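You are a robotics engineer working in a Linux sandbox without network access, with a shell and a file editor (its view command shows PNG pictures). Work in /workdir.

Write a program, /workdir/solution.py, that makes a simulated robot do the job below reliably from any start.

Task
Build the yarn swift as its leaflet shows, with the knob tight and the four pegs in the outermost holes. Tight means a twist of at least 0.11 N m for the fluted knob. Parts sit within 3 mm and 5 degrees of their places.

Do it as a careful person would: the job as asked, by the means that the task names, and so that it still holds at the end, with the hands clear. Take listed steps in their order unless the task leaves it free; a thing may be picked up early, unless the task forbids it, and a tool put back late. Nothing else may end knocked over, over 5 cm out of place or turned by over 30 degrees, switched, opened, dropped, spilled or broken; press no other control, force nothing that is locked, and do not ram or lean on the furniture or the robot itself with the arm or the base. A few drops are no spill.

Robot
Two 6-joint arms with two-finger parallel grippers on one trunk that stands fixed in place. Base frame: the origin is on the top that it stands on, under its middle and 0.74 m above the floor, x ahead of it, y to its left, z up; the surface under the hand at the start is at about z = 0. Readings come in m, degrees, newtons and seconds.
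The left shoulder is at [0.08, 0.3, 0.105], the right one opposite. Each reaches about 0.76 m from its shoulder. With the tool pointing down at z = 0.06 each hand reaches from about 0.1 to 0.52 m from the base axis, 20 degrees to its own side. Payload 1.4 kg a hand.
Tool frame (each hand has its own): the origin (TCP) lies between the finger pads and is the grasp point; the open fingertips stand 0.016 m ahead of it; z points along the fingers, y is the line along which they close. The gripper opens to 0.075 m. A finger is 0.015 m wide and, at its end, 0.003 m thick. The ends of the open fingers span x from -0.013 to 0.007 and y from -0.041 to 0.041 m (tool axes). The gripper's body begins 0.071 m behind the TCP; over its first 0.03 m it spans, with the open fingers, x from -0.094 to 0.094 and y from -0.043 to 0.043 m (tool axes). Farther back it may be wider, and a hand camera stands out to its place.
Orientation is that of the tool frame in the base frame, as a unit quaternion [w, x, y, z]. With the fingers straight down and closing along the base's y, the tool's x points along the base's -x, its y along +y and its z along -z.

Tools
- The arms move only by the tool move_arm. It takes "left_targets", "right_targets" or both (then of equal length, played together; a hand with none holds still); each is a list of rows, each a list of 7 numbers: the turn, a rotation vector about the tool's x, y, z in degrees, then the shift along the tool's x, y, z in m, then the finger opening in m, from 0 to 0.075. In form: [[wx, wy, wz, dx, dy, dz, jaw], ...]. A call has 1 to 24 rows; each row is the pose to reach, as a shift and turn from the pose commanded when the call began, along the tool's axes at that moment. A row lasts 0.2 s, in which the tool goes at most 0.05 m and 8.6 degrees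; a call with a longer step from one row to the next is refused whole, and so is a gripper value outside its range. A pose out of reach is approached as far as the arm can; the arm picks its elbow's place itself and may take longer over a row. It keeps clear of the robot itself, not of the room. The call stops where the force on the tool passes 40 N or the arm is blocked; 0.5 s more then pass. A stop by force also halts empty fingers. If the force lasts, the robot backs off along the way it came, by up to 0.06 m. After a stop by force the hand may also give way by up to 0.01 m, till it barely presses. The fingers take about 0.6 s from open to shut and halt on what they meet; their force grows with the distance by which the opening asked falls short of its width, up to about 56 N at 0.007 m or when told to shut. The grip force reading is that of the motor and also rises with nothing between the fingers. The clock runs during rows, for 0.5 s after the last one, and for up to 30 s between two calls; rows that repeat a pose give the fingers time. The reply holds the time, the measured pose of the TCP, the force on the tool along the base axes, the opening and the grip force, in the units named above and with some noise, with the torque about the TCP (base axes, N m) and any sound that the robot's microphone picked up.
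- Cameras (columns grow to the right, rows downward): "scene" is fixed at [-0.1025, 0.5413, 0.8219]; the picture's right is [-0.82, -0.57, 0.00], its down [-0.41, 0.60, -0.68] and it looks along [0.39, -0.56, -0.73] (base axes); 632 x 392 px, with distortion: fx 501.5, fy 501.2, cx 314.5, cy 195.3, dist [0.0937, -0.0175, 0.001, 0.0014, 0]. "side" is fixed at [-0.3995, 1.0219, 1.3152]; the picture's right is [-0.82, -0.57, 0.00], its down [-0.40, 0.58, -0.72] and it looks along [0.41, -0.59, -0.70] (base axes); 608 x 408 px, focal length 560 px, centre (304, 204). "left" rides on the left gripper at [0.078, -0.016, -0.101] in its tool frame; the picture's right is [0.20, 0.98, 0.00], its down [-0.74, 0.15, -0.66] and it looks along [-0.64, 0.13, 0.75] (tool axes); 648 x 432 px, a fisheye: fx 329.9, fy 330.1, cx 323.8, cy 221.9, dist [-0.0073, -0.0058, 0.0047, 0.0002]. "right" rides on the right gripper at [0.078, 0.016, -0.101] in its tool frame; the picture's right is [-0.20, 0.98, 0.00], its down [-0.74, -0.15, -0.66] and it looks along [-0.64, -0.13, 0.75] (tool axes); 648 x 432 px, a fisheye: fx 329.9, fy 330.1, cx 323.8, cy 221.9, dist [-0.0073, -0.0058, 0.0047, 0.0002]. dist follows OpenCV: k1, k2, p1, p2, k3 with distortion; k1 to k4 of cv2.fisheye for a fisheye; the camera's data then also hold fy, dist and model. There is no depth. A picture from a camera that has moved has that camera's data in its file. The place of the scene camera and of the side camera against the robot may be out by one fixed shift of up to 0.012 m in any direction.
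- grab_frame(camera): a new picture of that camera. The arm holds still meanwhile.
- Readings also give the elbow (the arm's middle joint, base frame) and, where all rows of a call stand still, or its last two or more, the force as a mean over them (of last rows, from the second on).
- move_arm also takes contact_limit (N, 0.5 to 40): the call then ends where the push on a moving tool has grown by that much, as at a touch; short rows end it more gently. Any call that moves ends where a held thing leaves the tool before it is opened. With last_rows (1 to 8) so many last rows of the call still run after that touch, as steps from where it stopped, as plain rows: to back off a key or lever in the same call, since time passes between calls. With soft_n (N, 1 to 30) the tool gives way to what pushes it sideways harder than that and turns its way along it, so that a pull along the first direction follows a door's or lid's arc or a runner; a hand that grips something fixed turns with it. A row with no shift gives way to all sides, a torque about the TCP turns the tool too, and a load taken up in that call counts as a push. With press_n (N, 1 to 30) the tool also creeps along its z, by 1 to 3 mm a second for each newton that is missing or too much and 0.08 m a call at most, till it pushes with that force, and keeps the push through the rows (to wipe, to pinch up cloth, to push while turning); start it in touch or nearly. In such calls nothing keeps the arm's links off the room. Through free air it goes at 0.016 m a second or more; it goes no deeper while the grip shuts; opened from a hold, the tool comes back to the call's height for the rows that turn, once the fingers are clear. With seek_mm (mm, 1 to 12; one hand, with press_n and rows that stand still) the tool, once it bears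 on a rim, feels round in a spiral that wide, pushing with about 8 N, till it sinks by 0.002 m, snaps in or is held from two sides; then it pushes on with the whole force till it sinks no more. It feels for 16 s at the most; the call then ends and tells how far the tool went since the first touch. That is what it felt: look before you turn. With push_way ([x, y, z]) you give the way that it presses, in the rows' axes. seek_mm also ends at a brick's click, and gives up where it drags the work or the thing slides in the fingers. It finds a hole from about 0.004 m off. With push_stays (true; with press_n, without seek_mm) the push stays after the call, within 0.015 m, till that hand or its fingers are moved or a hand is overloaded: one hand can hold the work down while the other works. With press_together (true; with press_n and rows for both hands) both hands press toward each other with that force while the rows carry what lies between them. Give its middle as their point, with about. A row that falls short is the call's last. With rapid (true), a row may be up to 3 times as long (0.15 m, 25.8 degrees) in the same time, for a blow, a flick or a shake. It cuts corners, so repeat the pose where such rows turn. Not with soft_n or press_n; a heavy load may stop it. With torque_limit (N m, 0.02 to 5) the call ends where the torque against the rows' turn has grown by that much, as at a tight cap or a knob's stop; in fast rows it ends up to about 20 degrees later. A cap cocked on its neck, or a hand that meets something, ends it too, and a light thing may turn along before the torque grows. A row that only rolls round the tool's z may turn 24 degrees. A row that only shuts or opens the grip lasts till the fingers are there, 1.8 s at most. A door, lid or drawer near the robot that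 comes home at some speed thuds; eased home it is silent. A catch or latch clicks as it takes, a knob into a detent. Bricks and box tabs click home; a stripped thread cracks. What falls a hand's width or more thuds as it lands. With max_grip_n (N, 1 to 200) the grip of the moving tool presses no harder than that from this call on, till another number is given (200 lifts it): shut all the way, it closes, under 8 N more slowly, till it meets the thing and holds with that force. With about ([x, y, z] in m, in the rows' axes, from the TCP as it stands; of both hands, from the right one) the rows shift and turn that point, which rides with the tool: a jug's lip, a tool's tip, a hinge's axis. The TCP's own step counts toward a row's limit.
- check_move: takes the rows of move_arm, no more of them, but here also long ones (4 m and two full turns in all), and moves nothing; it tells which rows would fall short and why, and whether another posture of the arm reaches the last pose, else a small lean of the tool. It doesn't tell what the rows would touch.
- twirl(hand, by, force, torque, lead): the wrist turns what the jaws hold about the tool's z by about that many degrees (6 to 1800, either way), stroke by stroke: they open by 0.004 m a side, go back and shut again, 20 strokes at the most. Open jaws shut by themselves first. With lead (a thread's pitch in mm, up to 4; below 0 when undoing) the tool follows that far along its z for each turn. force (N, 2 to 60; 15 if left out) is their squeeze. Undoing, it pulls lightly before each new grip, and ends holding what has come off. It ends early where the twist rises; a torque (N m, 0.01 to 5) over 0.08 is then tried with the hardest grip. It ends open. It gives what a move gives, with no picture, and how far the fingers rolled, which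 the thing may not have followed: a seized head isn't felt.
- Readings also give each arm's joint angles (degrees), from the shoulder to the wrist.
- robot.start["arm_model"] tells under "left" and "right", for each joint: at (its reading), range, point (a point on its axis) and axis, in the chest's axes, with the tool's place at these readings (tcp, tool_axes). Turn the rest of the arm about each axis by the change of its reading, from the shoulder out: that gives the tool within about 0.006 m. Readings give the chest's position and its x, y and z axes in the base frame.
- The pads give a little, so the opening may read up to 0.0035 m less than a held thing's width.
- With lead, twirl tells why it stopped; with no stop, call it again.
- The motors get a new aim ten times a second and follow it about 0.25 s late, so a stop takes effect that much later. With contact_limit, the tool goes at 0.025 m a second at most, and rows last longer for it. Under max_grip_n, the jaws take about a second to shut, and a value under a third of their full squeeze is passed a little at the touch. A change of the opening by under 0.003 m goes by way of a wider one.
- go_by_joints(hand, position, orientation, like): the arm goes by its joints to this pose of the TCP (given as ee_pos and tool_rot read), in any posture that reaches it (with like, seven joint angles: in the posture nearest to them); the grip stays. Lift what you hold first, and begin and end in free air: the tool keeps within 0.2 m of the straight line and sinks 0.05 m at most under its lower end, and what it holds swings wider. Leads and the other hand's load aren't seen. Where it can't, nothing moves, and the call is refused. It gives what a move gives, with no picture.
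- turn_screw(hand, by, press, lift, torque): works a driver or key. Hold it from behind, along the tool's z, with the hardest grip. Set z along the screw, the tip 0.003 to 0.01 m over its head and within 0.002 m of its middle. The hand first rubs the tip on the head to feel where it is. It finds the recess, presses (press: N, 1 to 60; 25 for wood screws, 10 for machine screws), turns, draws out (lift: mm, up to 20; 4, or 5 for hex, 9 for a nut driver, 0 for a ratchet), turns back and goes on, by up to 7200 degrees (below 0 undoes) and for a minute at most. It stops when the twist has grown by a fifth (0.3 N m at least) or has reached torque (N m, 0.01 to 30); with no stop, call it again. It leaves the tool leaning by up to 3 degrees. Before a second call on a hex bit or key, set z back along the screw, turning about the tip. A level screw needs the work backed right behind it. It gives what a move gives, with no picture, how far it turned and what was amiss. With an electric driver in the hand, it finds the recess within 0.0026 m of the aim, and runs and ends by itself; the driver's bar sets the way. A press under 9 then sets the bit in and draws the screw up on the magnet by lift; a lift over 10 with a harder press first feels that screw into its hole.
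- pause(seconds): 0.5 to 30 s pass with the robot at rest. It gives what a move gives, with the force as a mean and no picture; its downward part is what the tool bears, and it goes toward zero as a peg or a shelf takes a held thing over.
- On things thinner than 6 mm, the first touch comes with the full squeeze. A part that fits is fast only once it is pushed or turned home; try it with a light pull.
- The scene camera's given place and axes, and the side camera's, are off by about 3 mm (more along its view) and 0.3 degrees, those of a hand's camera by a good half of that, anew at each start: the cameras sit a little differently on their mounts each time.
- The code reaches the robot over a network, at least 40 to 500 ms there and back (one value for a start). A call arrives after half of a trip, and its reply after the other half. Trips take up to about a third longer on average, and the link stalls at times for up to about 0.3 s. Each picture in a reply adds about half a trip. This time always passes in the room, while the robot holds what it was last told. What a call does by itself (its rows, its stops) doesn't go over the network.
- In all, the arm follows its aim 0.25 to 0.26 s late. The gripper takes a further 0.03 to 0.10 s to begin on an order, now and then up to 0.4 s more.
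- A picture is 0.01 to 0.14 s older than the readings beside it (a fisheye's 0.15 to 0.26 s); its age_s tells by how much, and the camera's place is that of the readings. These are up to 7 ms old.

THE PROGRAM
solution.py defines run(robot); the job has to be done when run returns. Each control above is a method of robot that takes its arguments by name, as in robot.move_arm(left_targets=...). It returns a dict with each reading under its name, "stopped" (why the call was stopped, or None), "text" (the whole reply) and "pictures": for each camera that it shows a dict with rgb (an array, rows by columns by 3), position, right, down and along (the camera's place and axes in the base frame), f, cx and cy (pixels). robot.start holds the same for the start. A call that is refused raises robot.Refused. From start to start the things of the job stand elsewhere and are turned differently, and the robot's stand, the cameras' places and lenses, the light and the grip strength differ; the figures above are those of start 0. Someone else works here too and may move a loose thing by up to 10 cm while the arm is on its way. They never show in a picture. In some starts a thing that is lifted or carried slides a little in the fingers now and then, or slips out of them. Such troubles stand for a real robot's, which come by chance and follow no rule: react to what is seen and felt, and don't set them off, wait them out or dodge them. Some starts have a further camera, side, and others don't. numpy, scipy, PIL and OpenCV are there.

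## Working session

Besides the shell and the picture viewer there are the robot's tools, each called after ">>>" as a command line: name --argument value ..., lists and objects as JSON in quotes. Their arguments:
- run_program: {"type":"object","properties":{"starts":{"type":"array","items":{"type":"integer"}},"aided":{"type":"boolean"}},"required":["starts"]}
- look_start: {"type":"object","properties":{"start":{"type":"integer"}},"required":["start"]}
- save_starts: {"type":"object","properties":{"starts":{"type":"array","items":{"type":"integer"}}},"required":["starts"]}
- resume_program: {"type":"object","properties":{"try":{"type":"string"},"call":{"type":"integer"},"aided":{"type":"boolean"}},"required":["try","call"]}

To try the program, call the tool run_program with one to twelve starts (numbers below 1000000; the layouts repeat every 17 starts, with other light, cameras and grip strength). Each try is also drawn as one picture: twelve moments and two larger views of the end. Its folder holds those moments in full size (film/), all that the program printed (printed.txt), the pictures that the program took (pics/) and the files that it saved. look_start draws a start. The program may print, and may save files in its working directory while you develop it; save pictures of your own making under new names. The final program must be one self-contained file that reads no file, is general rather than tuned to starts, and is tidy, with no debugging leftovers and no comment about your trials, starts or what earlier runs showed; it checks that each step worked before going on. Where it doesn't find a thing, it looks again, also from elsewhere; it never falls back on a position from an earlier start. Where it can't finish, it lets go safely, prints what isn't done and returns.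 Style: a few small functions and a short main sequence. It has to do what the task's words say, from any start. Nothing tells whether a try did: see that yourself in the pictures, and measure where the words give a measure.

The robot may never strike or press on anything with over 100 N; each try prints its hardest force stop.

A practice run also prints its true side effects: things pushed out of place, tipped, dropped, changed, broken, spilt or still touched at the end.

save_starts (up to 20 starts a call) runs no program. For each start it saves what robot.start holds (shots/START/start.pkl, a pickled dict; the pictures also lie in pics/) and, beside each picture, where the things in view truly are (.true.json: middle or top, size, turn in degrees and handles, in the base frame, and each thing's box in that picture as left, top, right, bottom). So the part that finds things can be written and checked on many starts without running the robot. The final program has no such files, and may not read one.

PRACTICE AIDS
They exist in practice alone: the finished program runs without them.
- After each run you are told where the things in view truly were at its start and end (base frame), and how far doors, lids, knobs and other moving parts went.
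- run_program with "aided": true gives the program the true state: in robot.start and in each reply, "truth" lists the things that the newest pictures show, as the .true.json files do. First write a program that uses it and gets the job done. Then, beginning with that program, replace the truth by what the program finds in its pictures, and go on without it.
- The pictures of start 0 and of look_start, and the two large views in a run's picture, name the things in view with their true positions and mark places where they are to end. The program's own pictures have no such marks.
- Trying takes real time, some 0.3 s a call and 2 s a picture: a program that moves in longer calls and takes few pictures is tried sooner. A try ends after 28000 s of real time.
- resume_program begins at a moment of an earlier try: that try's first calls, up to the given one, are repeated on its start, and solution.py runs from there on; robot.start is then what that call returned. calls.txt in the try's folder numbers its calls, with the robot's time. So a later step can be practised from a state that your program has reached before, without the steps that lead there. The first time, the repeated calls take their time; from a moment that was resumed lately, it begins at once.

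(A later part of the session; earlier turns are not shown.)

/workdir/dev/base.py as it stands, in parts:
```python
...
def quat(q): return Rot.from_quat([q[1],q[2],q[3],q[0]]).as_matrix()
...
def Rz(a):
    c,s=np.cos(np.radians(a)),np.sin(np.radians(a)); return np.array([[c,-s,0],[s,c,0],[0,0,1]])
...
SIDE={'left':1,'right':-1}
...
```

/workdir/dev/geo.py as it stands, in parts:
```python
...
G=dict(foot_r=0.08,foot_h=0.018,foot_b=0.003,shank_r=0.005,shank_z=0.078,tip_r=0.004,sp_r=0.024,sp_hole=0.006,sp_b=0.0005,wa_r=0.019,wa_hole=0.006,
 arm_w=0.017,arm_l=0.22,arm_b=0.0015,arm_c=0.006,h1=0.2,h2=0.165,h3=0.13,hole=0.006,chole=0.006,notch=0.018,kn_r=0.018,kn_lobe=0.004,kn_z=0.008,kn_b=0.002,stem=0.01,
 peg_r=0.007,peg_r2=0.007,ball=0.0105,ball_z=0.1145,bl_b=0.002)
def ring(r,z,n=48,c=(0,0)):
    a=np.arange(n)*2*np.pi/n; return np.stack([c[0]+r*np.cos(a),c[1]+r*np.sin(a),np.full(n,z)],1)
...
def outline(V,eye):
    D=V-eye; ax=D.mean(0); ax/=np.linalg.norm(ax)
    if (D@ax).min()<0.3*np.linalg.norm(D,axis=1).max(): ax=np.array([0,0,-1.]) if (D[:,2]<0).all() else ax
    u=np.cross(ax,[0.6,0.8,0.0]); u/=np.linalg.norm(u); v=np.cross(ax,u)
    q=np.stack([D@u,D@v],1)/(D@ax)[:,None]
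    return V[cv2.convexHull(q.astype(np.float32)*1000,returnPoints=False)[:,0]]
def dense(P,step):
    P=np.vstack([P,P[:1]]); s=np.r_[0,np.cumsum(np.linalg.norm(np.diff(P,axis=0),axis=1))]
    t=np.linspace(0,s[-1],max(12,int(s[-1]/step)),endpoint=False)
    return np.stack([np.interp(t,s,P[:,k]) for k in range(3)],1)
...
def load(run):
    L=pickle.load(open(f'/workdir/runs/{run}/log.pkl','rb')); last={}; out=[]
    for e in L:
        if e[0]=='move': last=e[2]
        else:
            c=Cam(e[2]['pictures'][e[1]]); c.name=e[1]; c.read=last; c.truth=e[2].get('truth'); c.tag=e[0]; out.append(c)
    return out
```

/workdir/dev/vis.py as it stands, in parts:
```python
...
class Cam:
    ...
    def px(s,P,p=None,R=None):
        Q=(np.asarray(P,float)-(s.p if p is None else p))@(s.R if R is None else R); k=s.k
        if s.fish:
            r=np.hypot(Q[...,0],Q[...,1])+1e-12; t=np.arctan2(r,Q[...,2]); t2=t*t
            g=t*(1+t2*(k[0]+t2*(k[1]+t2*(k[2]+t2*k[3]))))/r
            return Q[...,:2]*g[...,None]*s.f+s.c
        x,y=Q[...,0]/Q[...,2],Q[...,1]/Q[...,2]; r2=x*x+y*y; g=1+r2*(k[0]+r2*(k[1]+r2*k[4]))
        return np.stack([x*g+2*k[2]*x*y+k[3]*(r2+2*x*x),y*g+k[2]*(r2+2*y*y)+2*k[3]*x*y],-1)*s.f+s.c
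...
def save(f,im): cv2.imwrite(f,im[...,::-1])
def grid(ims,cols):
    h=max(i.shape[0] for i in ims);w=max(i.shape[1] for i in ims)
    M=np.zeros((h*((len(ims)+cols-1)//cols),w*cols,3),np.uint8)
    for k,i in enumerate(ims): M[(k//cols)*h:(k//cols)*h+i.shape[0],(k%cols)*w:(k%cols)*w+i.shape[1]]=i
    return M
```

View /workdir/pics/m.png

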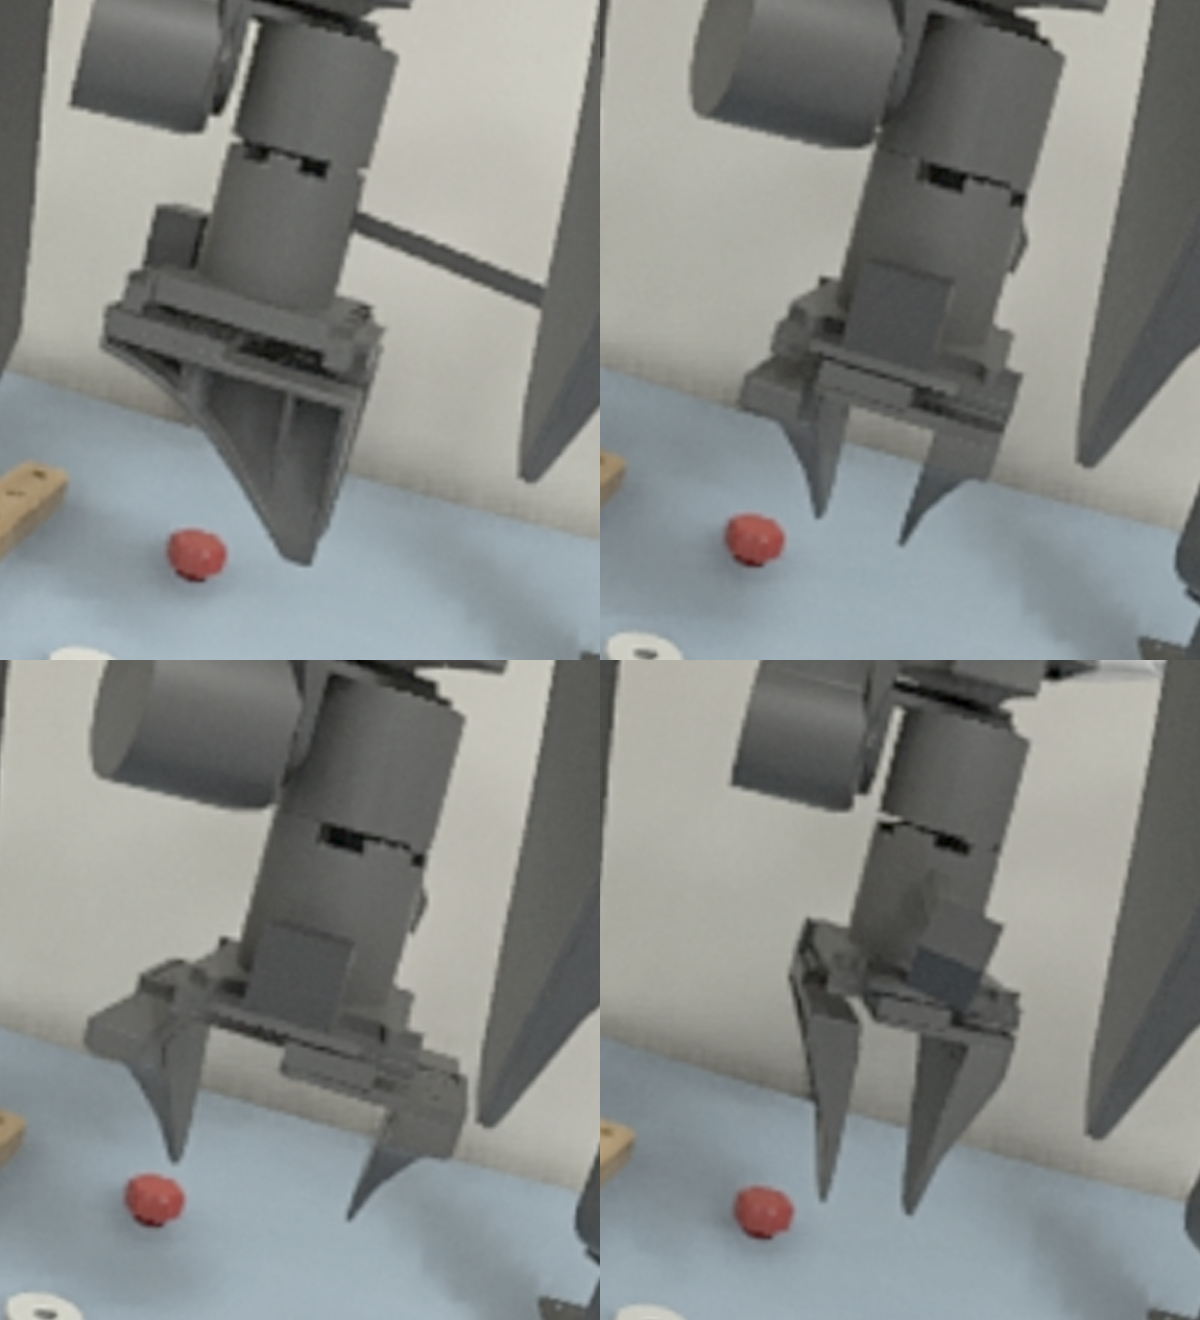

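View /workdir/pics/m2.png

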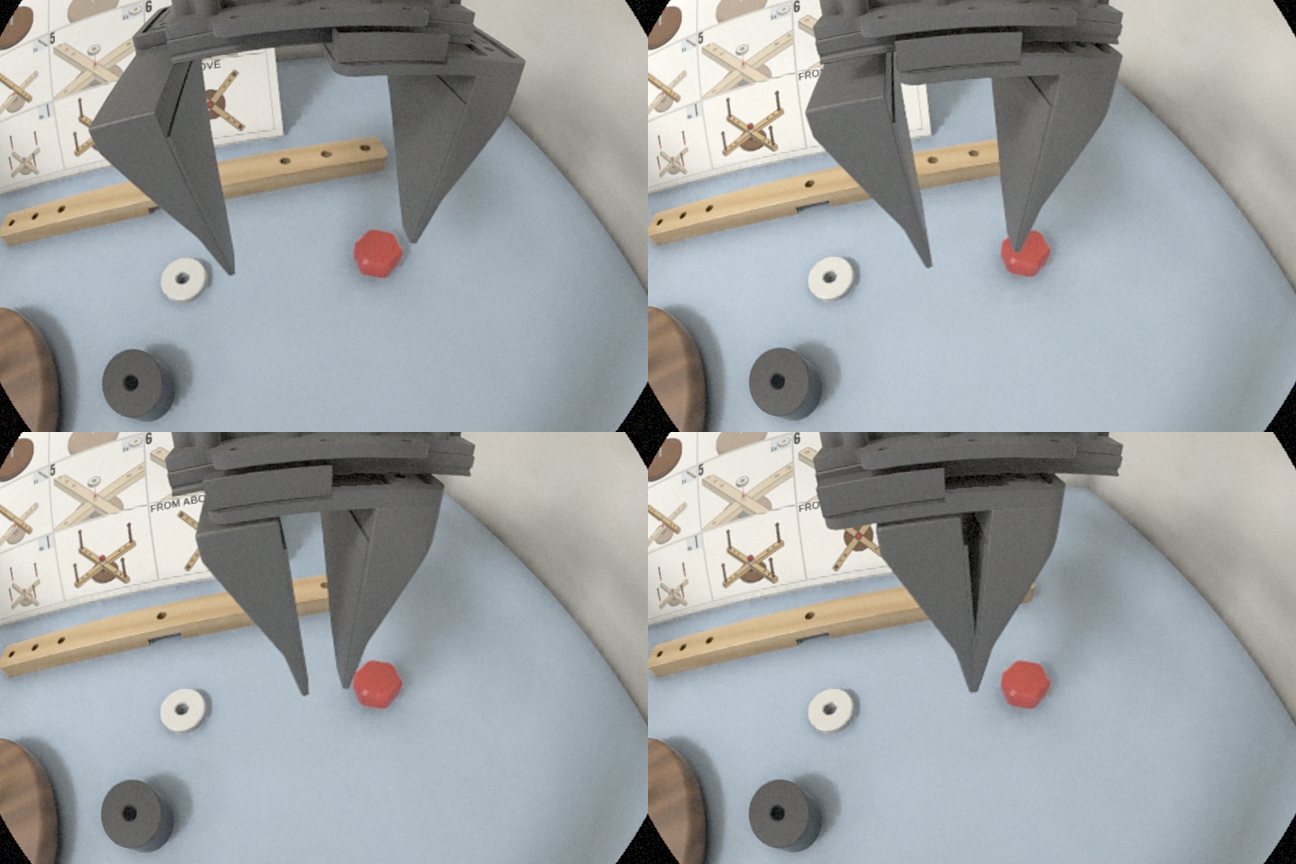

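```bash
cd /workdir/dev; cat > fing.py <<'EOF'
from geo import *
from scipy.optimize import least_squares
C=load('004_start7')
c=C[0]; p=np.array(c.read['right_ee_pos']); R=quat(c.read['right_tool_rot'])
cp=R.T@(c.p-p); cR=R.T@c.R
W=[cc.read['right_gripper_width'] for cc in (C[0],C[2],C[3],C[4])]; print(W)
def tri(sg,obs):
    f=lambda x: np.concatenate([c.px(x+[0,sg*W[i]/2,0],cp,cR)-[647-u[0],431-u[1]] for i,u in obs.items()])
    r=least_squares(f,[0,0,-0.02]); print((r.x*1000).round(1),r.fun.round(1))
tri(1,{0:(232,275),1:(281,267),2:(305,263)})
tri(1,{0:(90,128),1:(158,110),2:(197,102)})
tri(1,{0:(155,115),1:(239,97),2:(281,87)})
tri(-1,{0:(413,243),1:(370,251),2:(346,255),3:(327,259)})
tri(-1,{0:(524,61),1:(472,53),2:(444,52),3:(417,50)})
tri(-1,{0:(440,77),1:(410,76),2:(378,76)})
tri(-1,{0:(388,77),1:(343,78),2:(324,78)})
def finger(sg,w):
    V=np.array([[0.006,0,0.016],[-0.007,0,0.016],[0.006,0.003,0.016],[-0.007,0.003,0.016],[0.006,0,-0.066],[0.006,0.03,-0.05],[0.006,0.03,-0.066],[-0.055,0,-0.052],[-0.055,0.03,-0.066],[-0.055,0,-0.066]])
    return (V+[0,w/2,0])*[1,sg,1]
o=[]
for cc,w in zip((C[0],C[2]),(W[0],W[1])):
    im=cv2.resize((255*(cc.rgb/255.)**0.6).astype(np.uint8),None,fx=2,fy=2)
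    for sg in (1,-1):
        u=c.px(dense(outline(finger(sg,w),cp),0.002),cp,cR)*2+0.5; cv2.polylines(im,[u.astype(np.int32)],True,(0,255,0))
    o.append(im[::-1,::-1][:600,150:1100])
cc=[x for x in C if x.name=='left'][0]; k=5
p=np.array(cc.read['right_ee_pos']); R=quat(cc.read['right_tool_rot'])
# plane of the near finger's outer face, registered at the tip
im=(255*(cc.rgb/255.)**0.6).astype(np.uint8)
X,Z=np.meshgrid(np.arange(-0.2,0.12,0.0005),np.arange(-0.24,0.06,0.0005))
E=Rot.from_rotvec(Rz(-37)@np.radians([-1.7,5.3,2.6])).as_matrix(); lp=np.array(cc.read['left_ee_pos'])
u=cc.px(p+np.stack([X,0*X+0.02,Z],-1)@R.T,lp+E@(cc.p-lp)+[0,0.012,0],E@cc.R).astype(np.float32)
im=cv2.remap(im,u[...,0],u[...,1],cv2.INTER_CUBIC); im[::40]=255; im[:,::40]=255; im[480]=(255,0,0); im[:,400]=(255,0,0)
o.append(im)
save('/workdir/pics/m.png',grid(o,2))
EOF
python3 fing.py
```

```text
[0.075, 0.034, 0.0139, 0.0]
[ 7.   1.5 14.7] [ 0.   0.3  0.1 -0.2 -0.1 -0.2]
[  6.6  24.7 -63.1] [ 0.2  0.1 -0.4 -0.1  0.2  0. ]
[  9.8   4.1 -64.4] [ 0.4  2.4  0.6  0.7 -0.7 -3.1]
[ 8.2 -1.  12.4] [-0.8  0.6  1.3 -0.3  0.9 -0.7 -1.5  0.3]
[  6.3 -23.7 -70.9] [-0.5  2.5 -0.6 -0.6  2.2 -0.  -1.3 -1.4]
[-45.4 -29.4 -37.1] [-2.5  1.3  6.7 -0.2 -4.3 -1. ]
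[-53.5  -4.7 -33.6] [ 0.7  1.6 -1.8  0.2  1.1 -1.7]
```

View /workdir/pics/m.png

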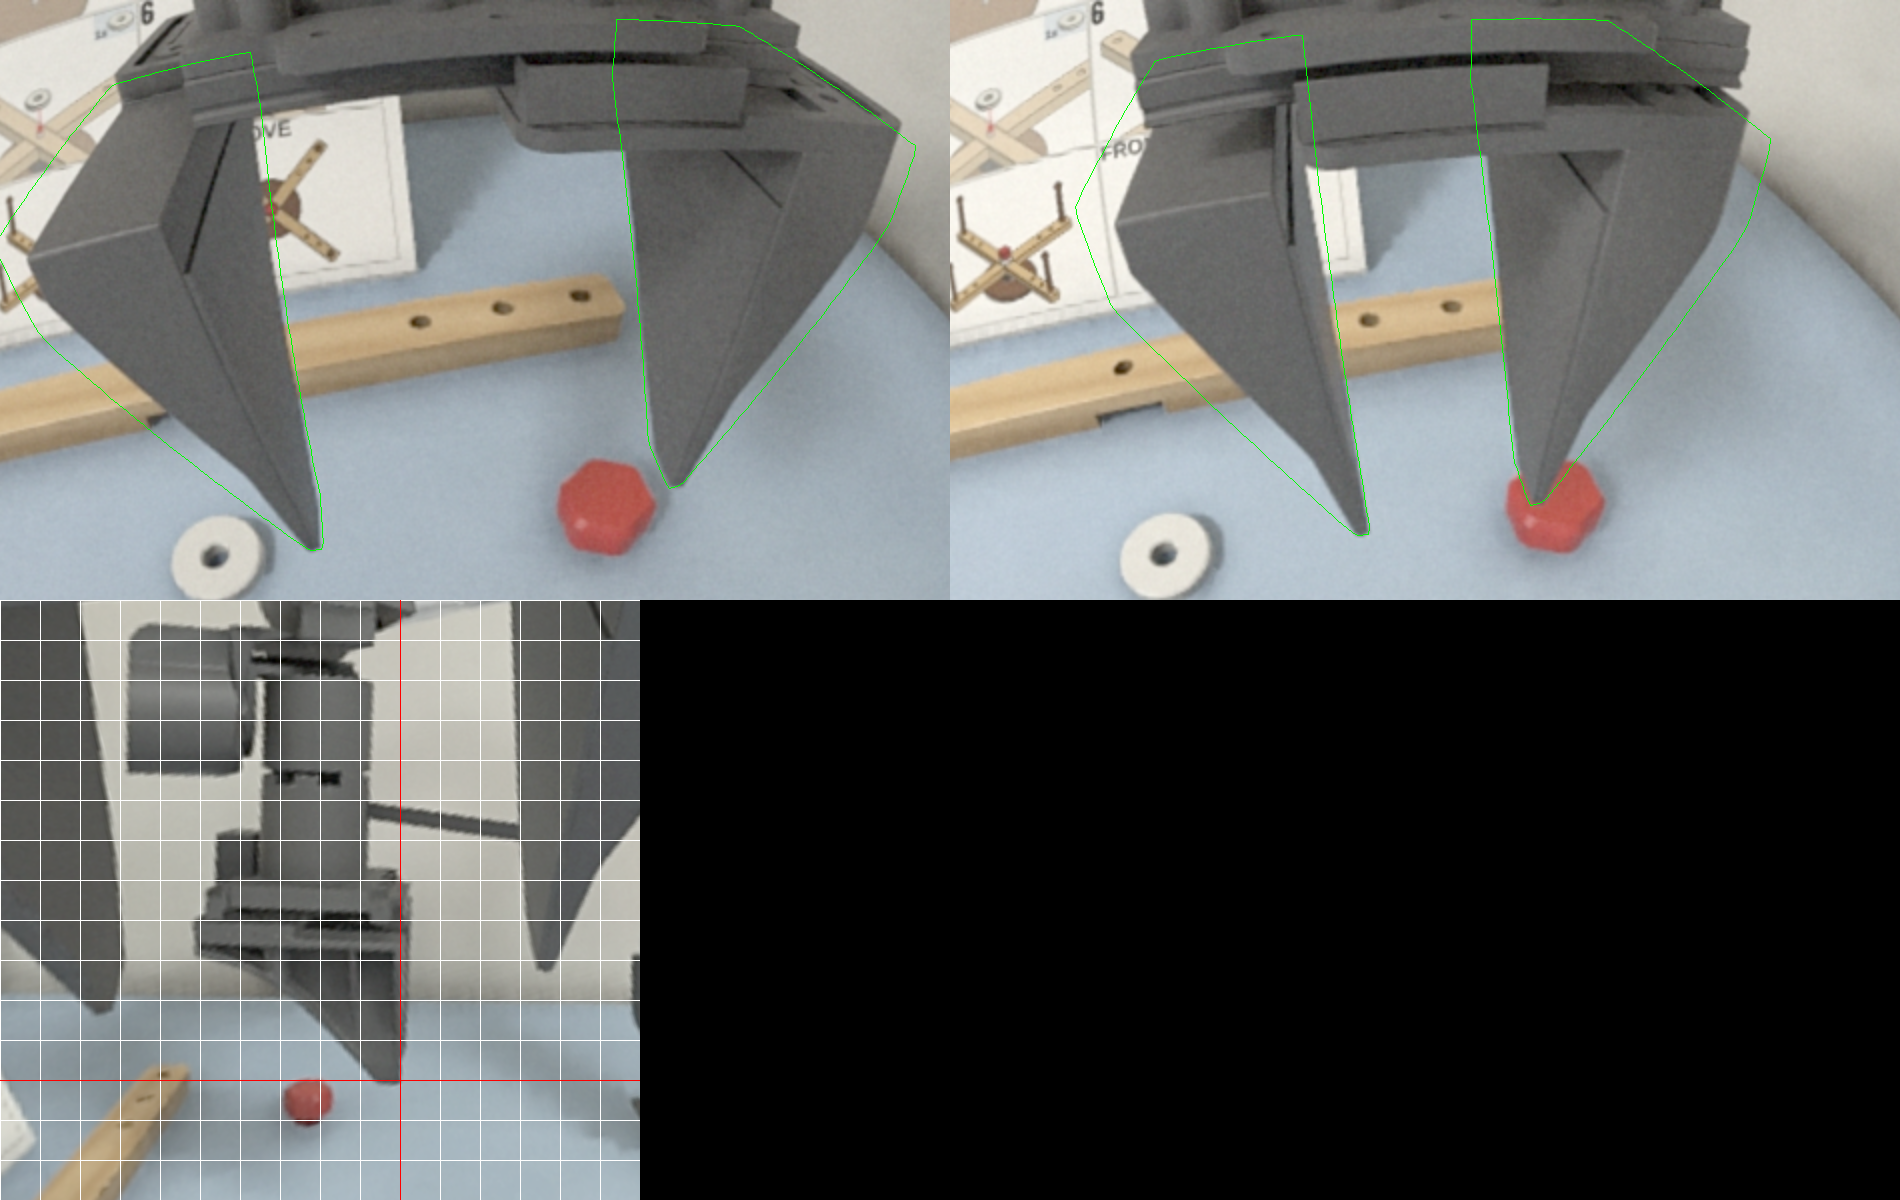

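```bash
cd /workdir/dev; cat > col.py <<'EOF'
from geo import *
import json,glob
G.update(h2=0.16,h3=0.12,foot_h=0.028,foot_b=0.008)
rows={}
def table(c):
    X,Y=np.meshgrid(np.arange(0.05,0.6,0.01),np.arange(-0.6,0.6,0.01)); P=np.stack([X,Y,0*X],-1).reshape(-1,3)
    P=P[(P-c.p)@c.R[:,2]>0.05]; u=c.px(P).round().astype(int); h,w=c.rgb.shape[:2]; u=u[(u>=0).all(1)&(u[:,0]<w)&(u[:,1]<h)]
    v=c.rgb[u[:,1],u[:,0]].astype(float); v=v[(np.log((v[:,2]+4)/(v[:,0]+4))>0.1)&(v[:,1]>70)]
    return np.median(v,0)
for s in range(17):
    d=pickle.load(open(f'/workdir/shots/{s}/start.pkl','rb')); tabs=[]
    for n in ('scene','side','left','right'):
        c=Cam(d['pictures'][n]); t=table(c); tabs.append(t.astype(int))
        if n!='scene': continue
        im=np.log((cv2.GaussianBlur(c.rgb.astype(np.float32),(0,0),0.7)+4)/(t+4))
        for th in json.load(open(f'/workdir/shots/{s}/pics/000_{n}.true.json'))['things']:
            k=th['name']; P={'swift foot':ring(0.05,0.028,12),'thick spacer':ring(0.014,0.022,8),'nylon washer':ring(0.012,0.008,8),'fluted knob':ring(0.005,0.022,6),'swift peg':np.array([[0,0,z] for z in (0.04,0.06,0.08,0.1,0.12)]),'tulip bloom':ring(0.004,0.025,6),'peg block':np.array([[0.018*i,y,0.024] for i in(-1,1) for y in(-0.07,-0.04,0,0.04,0.07)])}.get(k)
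            if 'arm' in k: P=np.array([[x,0,0.02] for x in (-0.18,-0.14,-0.09,-0.05,0.05,0.09,0.14,0.18)])
            if P is None: continue
            u=c.px(P@Rz(th['yaw']).T+[*th['centre'][:2],0]).round().astype(int); u=u[(u>=0).all(1)&(u[:,0]<632)&(u[:,1]<392)]
            if len(u)>3:
                v=np.median(im[u[:,1],u[:,0]],0); rows.setdefault(k,[]).append([s,v[0]-v[1],v[1]-v[2],v[1]])
    print(s,*tabs)
for k,v in rows.items(): print(k,' '.join('%d:(%.2f %.2f %.2f)'%tuple(x) for x in v[:20]))
EOF
python3 col.py
```

```text
0 [146 156 166] [129 138 148] [137 144 153] [151 164 173]
1 [ 94 100 105] [117 125 132] [111 121 131] [118 127 135]
2 [122 134 143] [123 134 143] [122 130 136] [108 119 127]
3 [115 130 140] [ 98 113 123] [138 158 171] [ 97 110 119]
4 [117 132 143] [127 147 159] [131 148 158] [132 154 168]
5 [120 131 140] [ 98 107 109] [123 132 138] [122 132 137]
6 [128 142 153] [148 167 176] [154 168 177] [143 157 168]
7 [117 137 152] [101 124 141] [129 148 160] [110 125 136]
8 [112 122 130] [102 120 135] [131 153 170] [ 98 108 116]
9 [145 159 171] [126 138 143] [117 137 148] [149 166 175]
10 [101 111 115] [-9223372036854775808 -9223372036854775808 -9223372036854775808] [131 147 154] [124 136 139]
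11 [121 137 149] [132 147 158] [153 171 180] [124 141 154]
12 [ 99 112 123] [115 128 138] [122 136 146] [104 122 131]
13 [117 133 141] [115 136 150] [135 150 161] [127 142 149]
14 [102 111 121] [ 92  99 108] [-9223372036854775808 -9223372036854775808 -9223372036854775808] [116 124 135]
15 [110 126 137] [127 142 147] [143 160 171] [111 124 133]
16 [ 99 114 120] [104 115 121] [106 122 134] [ 97 123 137]
swift foot 0:(0.46 0.47 -0.80) 1:(0.45 0.48 -0.97) 2:(0.45 0.42 -0.80) 3:(0.44 0.42 -0.85) 4:(0.44 0.40 -0.84) 5:(0.19 0.32 -0.74) 6:(0.45 0.39 -0.91) 7:(0.44 0.41 -0.75) 8:(0.45 0.47 -0.78) 9:(0.41 0.40 -0.87) 10:(0.29 0.21 -0.60) 11:(0.40 0.17 -0.76) 12:(0.14 0.12 0.07) 13:(0.44 0.44 -0.77) 14:(0.45 0.43 -0.79) 15:(0.41 0.39 -0.66) 16:(0.44 0.45 -0.74)
thick spacer 0:(0.12 0.13 -1.16) 1:(0.14 0.18 -1.13) 2:(0.10 0.09 -1.01) 3:(0.13 0.11 -1.08) 4:(0.12 0.13 -1.03) 5:(0.09 0.10 -1.20) 6:(0.08 0.07 -1.10) 7:(0.11 0.11 -1.17) 8:(0.13 0.13 -1.13) 9:(0.10 0.14 -0.93) 10:(-0.02 0.04 -1.13) 11:(0.11 0.13 -1.11) 12:(0.10 0.16 -0.96) 13:(0.09 0.08 -1.11) 14:(0.11 0.10 -1.08) 15:(0.14 0.12 -0.86) 16:(0.09 0.17 -1.26)
nylon washer 0:(0.10 0.14 0.27) 1:(0.11 0.15 -0.01) 2:(0.02 0.02 -0.10) 3:(0.10 0.11 0.06) 4:(0.14 0.14 0.32) 5:(0.08 0.08 -0.09) 6:(0.09 0.09 0.02) 7:(0.12 0.13 0.19) 8:(0.14 0.14 0.32) 9:(0.13 0.14 0.29) 10:(0.01 0.04 -0.09) 11:(0.11 0.12 0.14) 12:(0.11 0.14 0.05) 13:(0.16 0.14 -0.27) 14:(0.10 0.09 -0.04) 15:(0.12 0.13 0.28) 16:(0.12 0.16 0.32)
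lower swift arm 0:(0.35 0.54 -0.10) 1:(0.37 0.52 -0.16) 2:(0.34 0.49 0.04) 3:(0.34 0.49 -0.04) 4:(0.36 0.50 -0.03) 5:(0.35 0.52 -0.11) 6:(0.33 0.47 0.03) 7:(0.35 0.50 0.01) 8:(0.33 0.50 0.06) 9:(0.33 0.49 -0.08) 10:(0.34 0.44 -0.08) 11:(0.35 0.51 -0.03) 12:(0.34 0.48 -0.03) 13:(0.38 0.52 -0.23) 14:(0.36 0.45 -0.28) 15:(0.33 0.48 0.10) 16:(0.22 0.23 -0.43)
upper swift arm 0:(0.35 0.45 -0.33) 1:(0.37 0.52 -0.24) 2:(0.34 0.52 -0.09) 3:(0.25 0.34 -0.37) 4:(0.36 0.51 -0.04) 5:(0.33 0.48 -0.17) 6:(0.33 0.48 -0.02) 7:(0.35 0.49 -0.12) 8:(0.36 0.51 -0.18) 9:(0.33 0.50 -0.07) 10:(0.23 0.25 -0.42) 11:(0.25 0.30 0.11) 12:(0.37 0.50 -0.25) 13:(0.34 0.45 -0.21) 14:(0.27 0.48 -0.37) 15:(0.32 0.47 -0.03) 16:(0.36 0.52 -0.18)
swift peg 0:(0.39 0.36 -0.63) 0:(0.36 0.26 -0.72) 0:(0.36 0.22 -0.91) 0:(0.37 0.36 -0.68) 1:(0.29 0.18 -1.03) 1:(0.30 0.24 -1.10) 1:(0.37 0.35 -1.05) 1:(0.28 0.24 -0.93) 2:(0.35 0.46 -0.47) 2:(0.33 0.48 -0.62) 2:(0.37 0.42 -0.72) 2:(0.24 0.13 -0.45) 3:(0.39 0.30 -1.24) 3:(0.46 0.38 -1.45) 3:(0.45 0.50 -1.36) 3:(0.41 0.43 -1.38) 4:(0.14 0.13 0.39) 4:(0.41 0.39 -0.85) 4:(0.47 0.31 -1.05) 4:(0.46 0.42 -0.83)
fluted knob 0:(1.26 0.26 -1.18) 1:(1.17 0.27 -1.31) 2:(0.99 0.14 -1.00) 3:(1.10 0.15 -1.33) 4:(1.19 0.20 -1.11) 5:(1.11 0.10 -1.02) 6:(1.24 0.23 -1.09) 7:(1.23 0.19 -1.12) 8:(1.29 0.25 -1.16) 9:(1.13 0.20 -1.03) 10:(0.37 0.02 -0.54) 11:(1.14 0.21 -1.11) 12:(0.87 0.17 -0.92) 13:(1.17 0.22 -1.02) 14:(1.00 0.13 -0.95) 15:(1.05 0.22 -0.99) 16:(1.29 0.28 -1.12)
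tulip bloom 0:(1.62 -0.00 -1.35) 0:(0.65 -0.63 -0.76) 1:(0.16 0.20 -0.15) 2:(0.14 0.12 0.40) 2:(0.13 0.15 -0.25) 2:(0.14 0.13 -0.72) 2:(0.46 -0.44 -1.08) 2:(0.31 1.03 -0.50) 3:(1.80 -0.09 -2.10) 3:(0.12 0.12 -0.13) 3:(0.13 0.15 -1.29) 3:(0.72 -0.80 -1.72) 5:(1.41 -0.01 -1.18) 5:(0.63 -0.63 -0.74) 5:(0.11 0.13 0.34) 6:(0.15 0.12 -0.68) 6:(0.13 0.12 0.23) 6:(0.82 -0.17 -0.91) 6:(0.16 0.12 -0.89) 7:(1.68 0.02 -1.94)
peg block 2:(0.33 0.37 -0.67) 3:(0.33 0.45 -0.63) 4:(0.38 0.51 -0.25) 5:(0.19 0.33 -0.11) 6:(0.34 0.39 -0.62) 7:(0.34 0.42 -0.63) 9:(0.32 0.44 -0.46) 10:(0.30 0.41 -0.22) 11:(0.37 0.45 -0.53) 12:(0.32 0.25 -0.76) 15:(0.33 0.45 -0.13) 16:(0.37 0.53 -0.17)
numpy/_core/fromnumeric.py:3860: RuntimeWarning: Mean of empty slice.
  return _methods._mean(a, axis=axis, dtype=dtype,
numpy/_core/_methods.py:136: RuntimeWarning: invalid value encountered in divide
  ret = um.true_divide(
/workdir/dev/col.py:13: RuntimeWarning: invalid value encountered in cast
  c=Cam(d['pictures'][n]); t=table(c); tabs.append(t.astype(int))
```

```bash
cd /workdir/dev; python3 - <<'EOF'
from geo import *
for n in SIDE:
    ref=None
    for s in range(17):
        d=pickle.load(open(f'/workdir/shots/{s}/start.pkl','rb')); c=Cam(d['pictures'][n])
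        p=np.array(d[n+'_ee_pos']); R=quat(d[n+'_tool_rot']); out=[]
        g=cv2.GaussianBlur(c.rgb.max(2).astype(np.float32),(0,0),0.7)
        for sg in (1,-1):
            u=c.px(p+R@[0.007,sg*0.039,0.015]); x,y=u.round().astype(int)
            w=cv2.resize(g[y-12:y+20,x-14:x+14],None,fx=8,fy=8,interpolation=cv2.INTER_CUBIC)
            thr=(np.percentile(w,3)+np.median(w[:30]))/2; m=(w<thr).astype(np.uint8); _,lab=cv2.connectedComponents(m)
            k=np.bincount(lab[-1][m[-1]>0]).argmax(); yy,xx=np.nonzero(lab==k); t=yy.min()
            out+=[xx[yy<t+24].mean()/8-0.44+x-14-u[0],t/8-0.44+y-12-u[1]]
        print(n,s,np.round(out,1),(R.T@(c.p-p)*1000).round(1))
EOF
```

```text
left 0 [ -1.9   4.    4.8 -12.8] [  77.1  -15.7 -101.1]
left 1 [-3.5  4.5 -3.4  4.3] [  78.2  -16.7 -101.1]
left 2 [-4.   3.7 -6.8  3.5] [  78.3  -16.7 -101.3]
left 3 [-0.1  3.6 -0.5  3.8] [  77.6  -15.4 -101.4]
left 4 [-4.5  1.3 -3.7  1.6] [  78.   -16.7 -101.5]
left 5 [ 1.8  3.4 -0.6  2.8] [  76.9  -15.4 -101.2]
left 6 [-5.2  8.8 -0.4 10. ] [  77.8  -15.2 -101.1]
left 7 [0.8 2.4 0.4 1.7] [  76.6  -16.2 -101.2]
left 8 [ 3.2  0.4  1.9 -0.3] [  78.5  -16.2 -101. ]
left 9 [  9.5 -12.5   0.3   8.9] [  77.1  -16.1 -101.6]
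left 10 [  2.2   0.2  10.9 -12.2] [  77.8  -15.5 -101.5]
left 11 [ -9.   -3.4 -10.1  -3.4] [  77.8  -17.3 -101.5]
left 12 [ -5.3   3.    9.2 -12.9] [  77.2  -16.5 -101.5]
left 13 [ 2.2  0.1  1.  -0.8] [  77.8  -16.6 -101.5]
left 14 [-0.9  1.4 -0.1  2.3] [  78.4  -15.7 -101.4]
left 15 [-2.9 -0.4 12.6  3. ] [  78.1  -16.4 -101.2]
left 16 [-4.6  1.9 -2.6  1.5] [  77.7  -15.8 -101.3]
right 0 [  4.3 -12.    3.7   1.2] [  77.1   15.5 -100.7]
right 1 [ 6.  -1.8  4.6 -1.7] [  78.3   16.7 -100.6]
right 2 [2.2 2.  2.1 1. ] [  77.9   16.9 -100.9]
right 3 [-2.3  1.4 -1.2  2.4] [  76.9   15.6 -100.8]
right 4 [ 1.6  0.5 -2.4  0.7] [  78.1   16.7 -100.6]
right 5 [-1.5  1.7 -0.4  1.7] [  77.    15.5 -101. ]
right 6 [0.4 3.1 2.  2.5] [  77.    15.6 -100.9]
right 7 [ 1.2  1.6 -0.5 -2.2] [  77.7   15.3 -100.9]
right 8 [-2.   0.2 -3.   0.3] [  77.1   16.7 -101. ]
right 9 [12.8 -0.4 -1.3  4.2] [  77.6   15.4 -101.1]
right 10 [-0.4  5.  -2.5  4.9] [  76.6   15.8 -100.8]
right 11 [ 0.5  1.  -3.   1.4] [  78.6   16.4 -100.6]
right 12 [ 2.9 -5.1 -0.6 -1.1] [  78.7   15.8 -100.5]
right 13 [ 3.5 -4.   2.4 -4.3] [  78.5   16.8 -100.7]
right 14 [3.1 3.6 0.1 3.8] [  76.9   16.3 -100.7]
right 15 [-1.5  0.5 -2.7  0.7] [  78.    16.7 -100.6]
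right 16 [ 11.7 -12.2   3.9   2.1] [  77.1   16.2 -100.9]
```

```bash
cd /workdir; ls; ls dev runs; cat dev/base.py; cat dev/vis.py
```

```text
dev
pics
runs
shots
solution.py
start0
dev:
ba0.py
ba7.pkl
base.py
col.py
em0.py
fing.py
fit0.py
geo.py
kin0.py
mask_left.npy
mask_right.npy
mont.py
poses7.pkl
vis.py

runs:
002_start0
003_start7
004_start7
import numpy as np, cv2, pickle, os, time
from scipy.spatial.transform import Rotation as Rot
np.set_printoptions(precision=4,suppress=True,linewidth=200)

def quat(q): return Rot.from_quat([q[1],q[2],q[3],q[0]]).as_matrix()
DOWN=np.diag([-1.,1,-1])
def Rz(a):
    c,s=np.cos(np.radians(a)),np.sin(np.radians(a)); return np.array([[c,-s,0],[s,c,0],[0,0,1]])
def Ry(a):
    c,s=np.cos(np.radians(a)),np.sin(np.radians(a)); return np.array([[c,0,s],[0,1,0],[-s,0,c]])
def Rx(a):
    c,s=np.cos(np.radians(a)),np.sin(np.radians(a)); return np.array([[1,0,0],[0,c,-s],[0,s,c]])
SIDE={'left':1,'right':-1}
def fk(name,a,links=False):
    p=np.array([0.06,0.3*SIDE[name],0.105]); R=Rz(a[0]); P=[p];A=[R[:,2]]
    p=p+R@[0.02,0,0]; R=R@Ry(a[1]); P.append(p);A.append(R[:,1])
    p=p+R@[0,0,0.264]; R=R@Ry(a[2]-90); P.append(p);A.append(R[:,1])
    p=p+R@[0.245,0,0.06]; R=R@Ry(a[3]-90); P.append(p);A.append(R[:,1])
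    p=p+R@[0,0,-0.074]; P.append(p);A.append(R[:,0]); R=R@Rx(a[4])@DOWN@Rz(a[5]); P.append(p);A.append(R[:,2])
    p=p+R@[0.044,0,0.1662]
    return (p,R,np.array(P),np.array(A)) if links else (p,R)
def ik(name,p,R):
    W=p-R@[0.044,0,0.1662]-[0.06,0.3*SIDE[name],0.105]
    yaw=np.degrees(np.arctan2(W[1],W[0])); M=Rz(-yaw)@R; z=M[:,2]
    b=np.degrees(np.arcsin(np.clip(z[1],-1,1))); pitch=np.degrees(np.arctan2(-z[0],-z[2]))
    C=(Ry(pitch)@Rx(b)@DOWN).T@M; c=np.degrees(np.arctan2(C[1,0],C[0,0]))
    v=np.array([np.hypot(W[0],W[1])-0.02,0,W[2]])+Ry(pitch)@[0,0,0.074]
    d=np.hypot(v[0],v[2]); L1,L2=0.264,np.hypot(0.245,0.06)
    cs=(d*d-L1*L1-L2*L2)/(2*L1*L2)
    if abs(cs)>1: return None
    e=np.arccos(cs); sh=np.degrees(np.arctan2(v[0],v[2])-np.arctan2(L2*np.sin(e),L1+L2*np.cos(e)))
    el=np.degrees(e+np.arctan2(0.06,0.245))
    return np.array([yaw,sh,el,pitch+180-sh-el,b,c])
LO=np.array([-148,-88,2,-88,-88,-118.]);HI=np.array([148,118,175,88,88,118.])
def margin(a): return -99 if a is None else min((a-LO).min(),(HI-a).min())
def joints(name,q):
    s=SIDE[name]; return np.array([-s*q[0],q[1],q[3],q[4],s*(q[5]-90),-s*q[6]])
LOG=[]
class Hand:
    def __init__(s,robot,name):
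        s.robot,s.name=robot,name
        s.take(robot.start); s.cp,s.cR=s.p.copy(),s.R.copy(); s.jaw=0.075
    def take(s,r):
        s.r=r; s.p=np.array(r[s.name+'_ee_pos']); s.R=quat(r[s.name+'_tool_rot'])
        s.f=np.array(r[s.name+'_wrist_force']); s.w=r[s.name+'_gripper_width']; s.q=joints(s.name,r[s.name+'_joint angles'])
    def go(s,p=None,R=None,jaw=None,step=0.035,turn=7,hold=0,joint=False,quiet=False,**kw):
        p=s.cp if p is None else np.array(p,float); R=s.cR if R is None else R
        if jaw is not None: s.jaw=jaw
        d=p-s.cp; w=Rot.from_matrix(s.cR.T@R).as_rotvec(degrees=True)
        n=max(1,int(np.ceil(max(np.linalg.norm(d)/step,np.linalg.norm(w)/turn))))
        if joint:
            a0,a1=ik(s.name,s.cp,s.cR),ik(s.name,p,R)
            while True:
                path=[fk(s.name,a0+(a1-a0)*i/n) for i in range(n+1)]
                if all(np.linalg.norm(u[0]-v[0])<step and Rot.from_matrix(u[1].T@v[1]).magnitude()<np.radians(turn) for u,v in zip(path,path[1:])): break
                n+=1
            path=path[1:]
        else: path=[(s.cp+d*(i+1)/n,s.cR@Rot.from_rotvec(w*(i+1)/n,degrees=True).as_matrix()) for i in range(n)]
        m=min(margin(ik(s.name,*x)) for x in path)
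        if m<0: print('UNREACHABLE',p,m,ik(s.name,p,R)); return None
        path+=[path[-1]]*hold
        while path:
            part,path=path[:24],path[24:]
            rows=[[float(x) for x in [*Rot.from_matrix(s.cR.T@b).as_rotvec(degrees=True),*(s.cR.T@(a-s.cp)),s.jaw]] for a,b in part]
            r=s.robot.move_arm(**{s.name+'_targets':rows},**kw)
            s.cp,s.cR=part[-1]
            s.take(r)
            LOG.append(('move',s.name,r,s.cp.copy(),s.cR.copy()))
            extra=[(k,v) for k,v in r.items() if k not in s.robot.start and k not in ('truth',) and 'joints allow' not in k]
            if r['stopped']: s.cp,s.cR=s.p.copy(),s.R.copy(); break
        if not quiet: print(s.name,'t',r['time_s'],'cmd',s.cp.round(4),'err',((s.p-s.cp)*1000).round(1),'dq',(ik(s.name,s.p,s.R)-ik(s.name,s.cp,s.cR)).round(2),'f',s.f,'w',s.w,'q',s.q,r['stopped'],extra)
        return r
def snap(robot,cam,tag=''):
    r=robot.grab_frame(camera=cam)
    LOG.append((tag,cam,r))
    return r
def dump(): pickle.dump(LOG,open('log.pkl','wb'))
def truth(r,name): return [t for t in r['truth'] if t['name']==name]
import sys; sys.path.insert(0,'/workdir/dev')
from base import *
class Cam:
    def __init__(s,d):
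        s.d=d; s.rgb=d['rgb']; s.p=np.array(d['position'],float)
        M=np.array([d['right'],d['down'],d['along']],float).T; U,_,V=np.linalg.svd(M); s.R=U@V
        s.f=np.array([d['f'],d.get('fy',d['f'])]); s.c=np.array([d['cx'],d['cy']]); s.k=np.array(d.get('dist',[0]*5),float); s.fish=d.get('model')=='fisheye'
    def px(s,P,p=None,R=None):
        Q=(np.asarray(P,float)-(s.p if p is None else p))@(s.R if R is None else R); k=s.k
        if s.fish:
            r=np.hypot(Q[...,0],Q[...,1])+1e-12; t=np.arctan2(r,Q[...,2]); t2=t*t
            g=t*(1+t2*(k[0]+t2*(k[1]+t2*(k[2]+t2*k[3]))))/r
            return Q[...,:2]*g[...,None]*s.f+s.c
        x,y=Q[...,0]/Q[...,2],Q[...,1]/Q[...,2]; r2=x*x+y*y; g=1+r2*(k[0]+r2*(k[1]+r2*k[4]))
        return np.stack([x*g+2*k[2]*x*y+k[3]*(r2+2*x*x),y*g+k[2]*(r2+2*y*y)+2*k[3]*x*y],-1)*s.f+s.c
def crop(im,x0,y0,x1,y1,k=4): return cv2.resize(im[y0:y1,x0:x1],None,fx=k,fy=k,interpolation=cv2.INTER_CUBIC)
def save(f,im): cv2.imwrite(f,im[...,::-1])
def grid(ims,cols):
    h=max(i.shape[0] for i in ims);w=max(i.shape[1] for i in ims)
    M=np.zeros((h*((len(ims)+cols-1)//cols),w*cols,3),np.uint8)
    for k,i in enumerate(ims): M[(k//cols)*h:(k//cols)*h+i.shape[0],(k%cols)*w:(k%cols)*w+i.shape[1]]=i
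    return M
```

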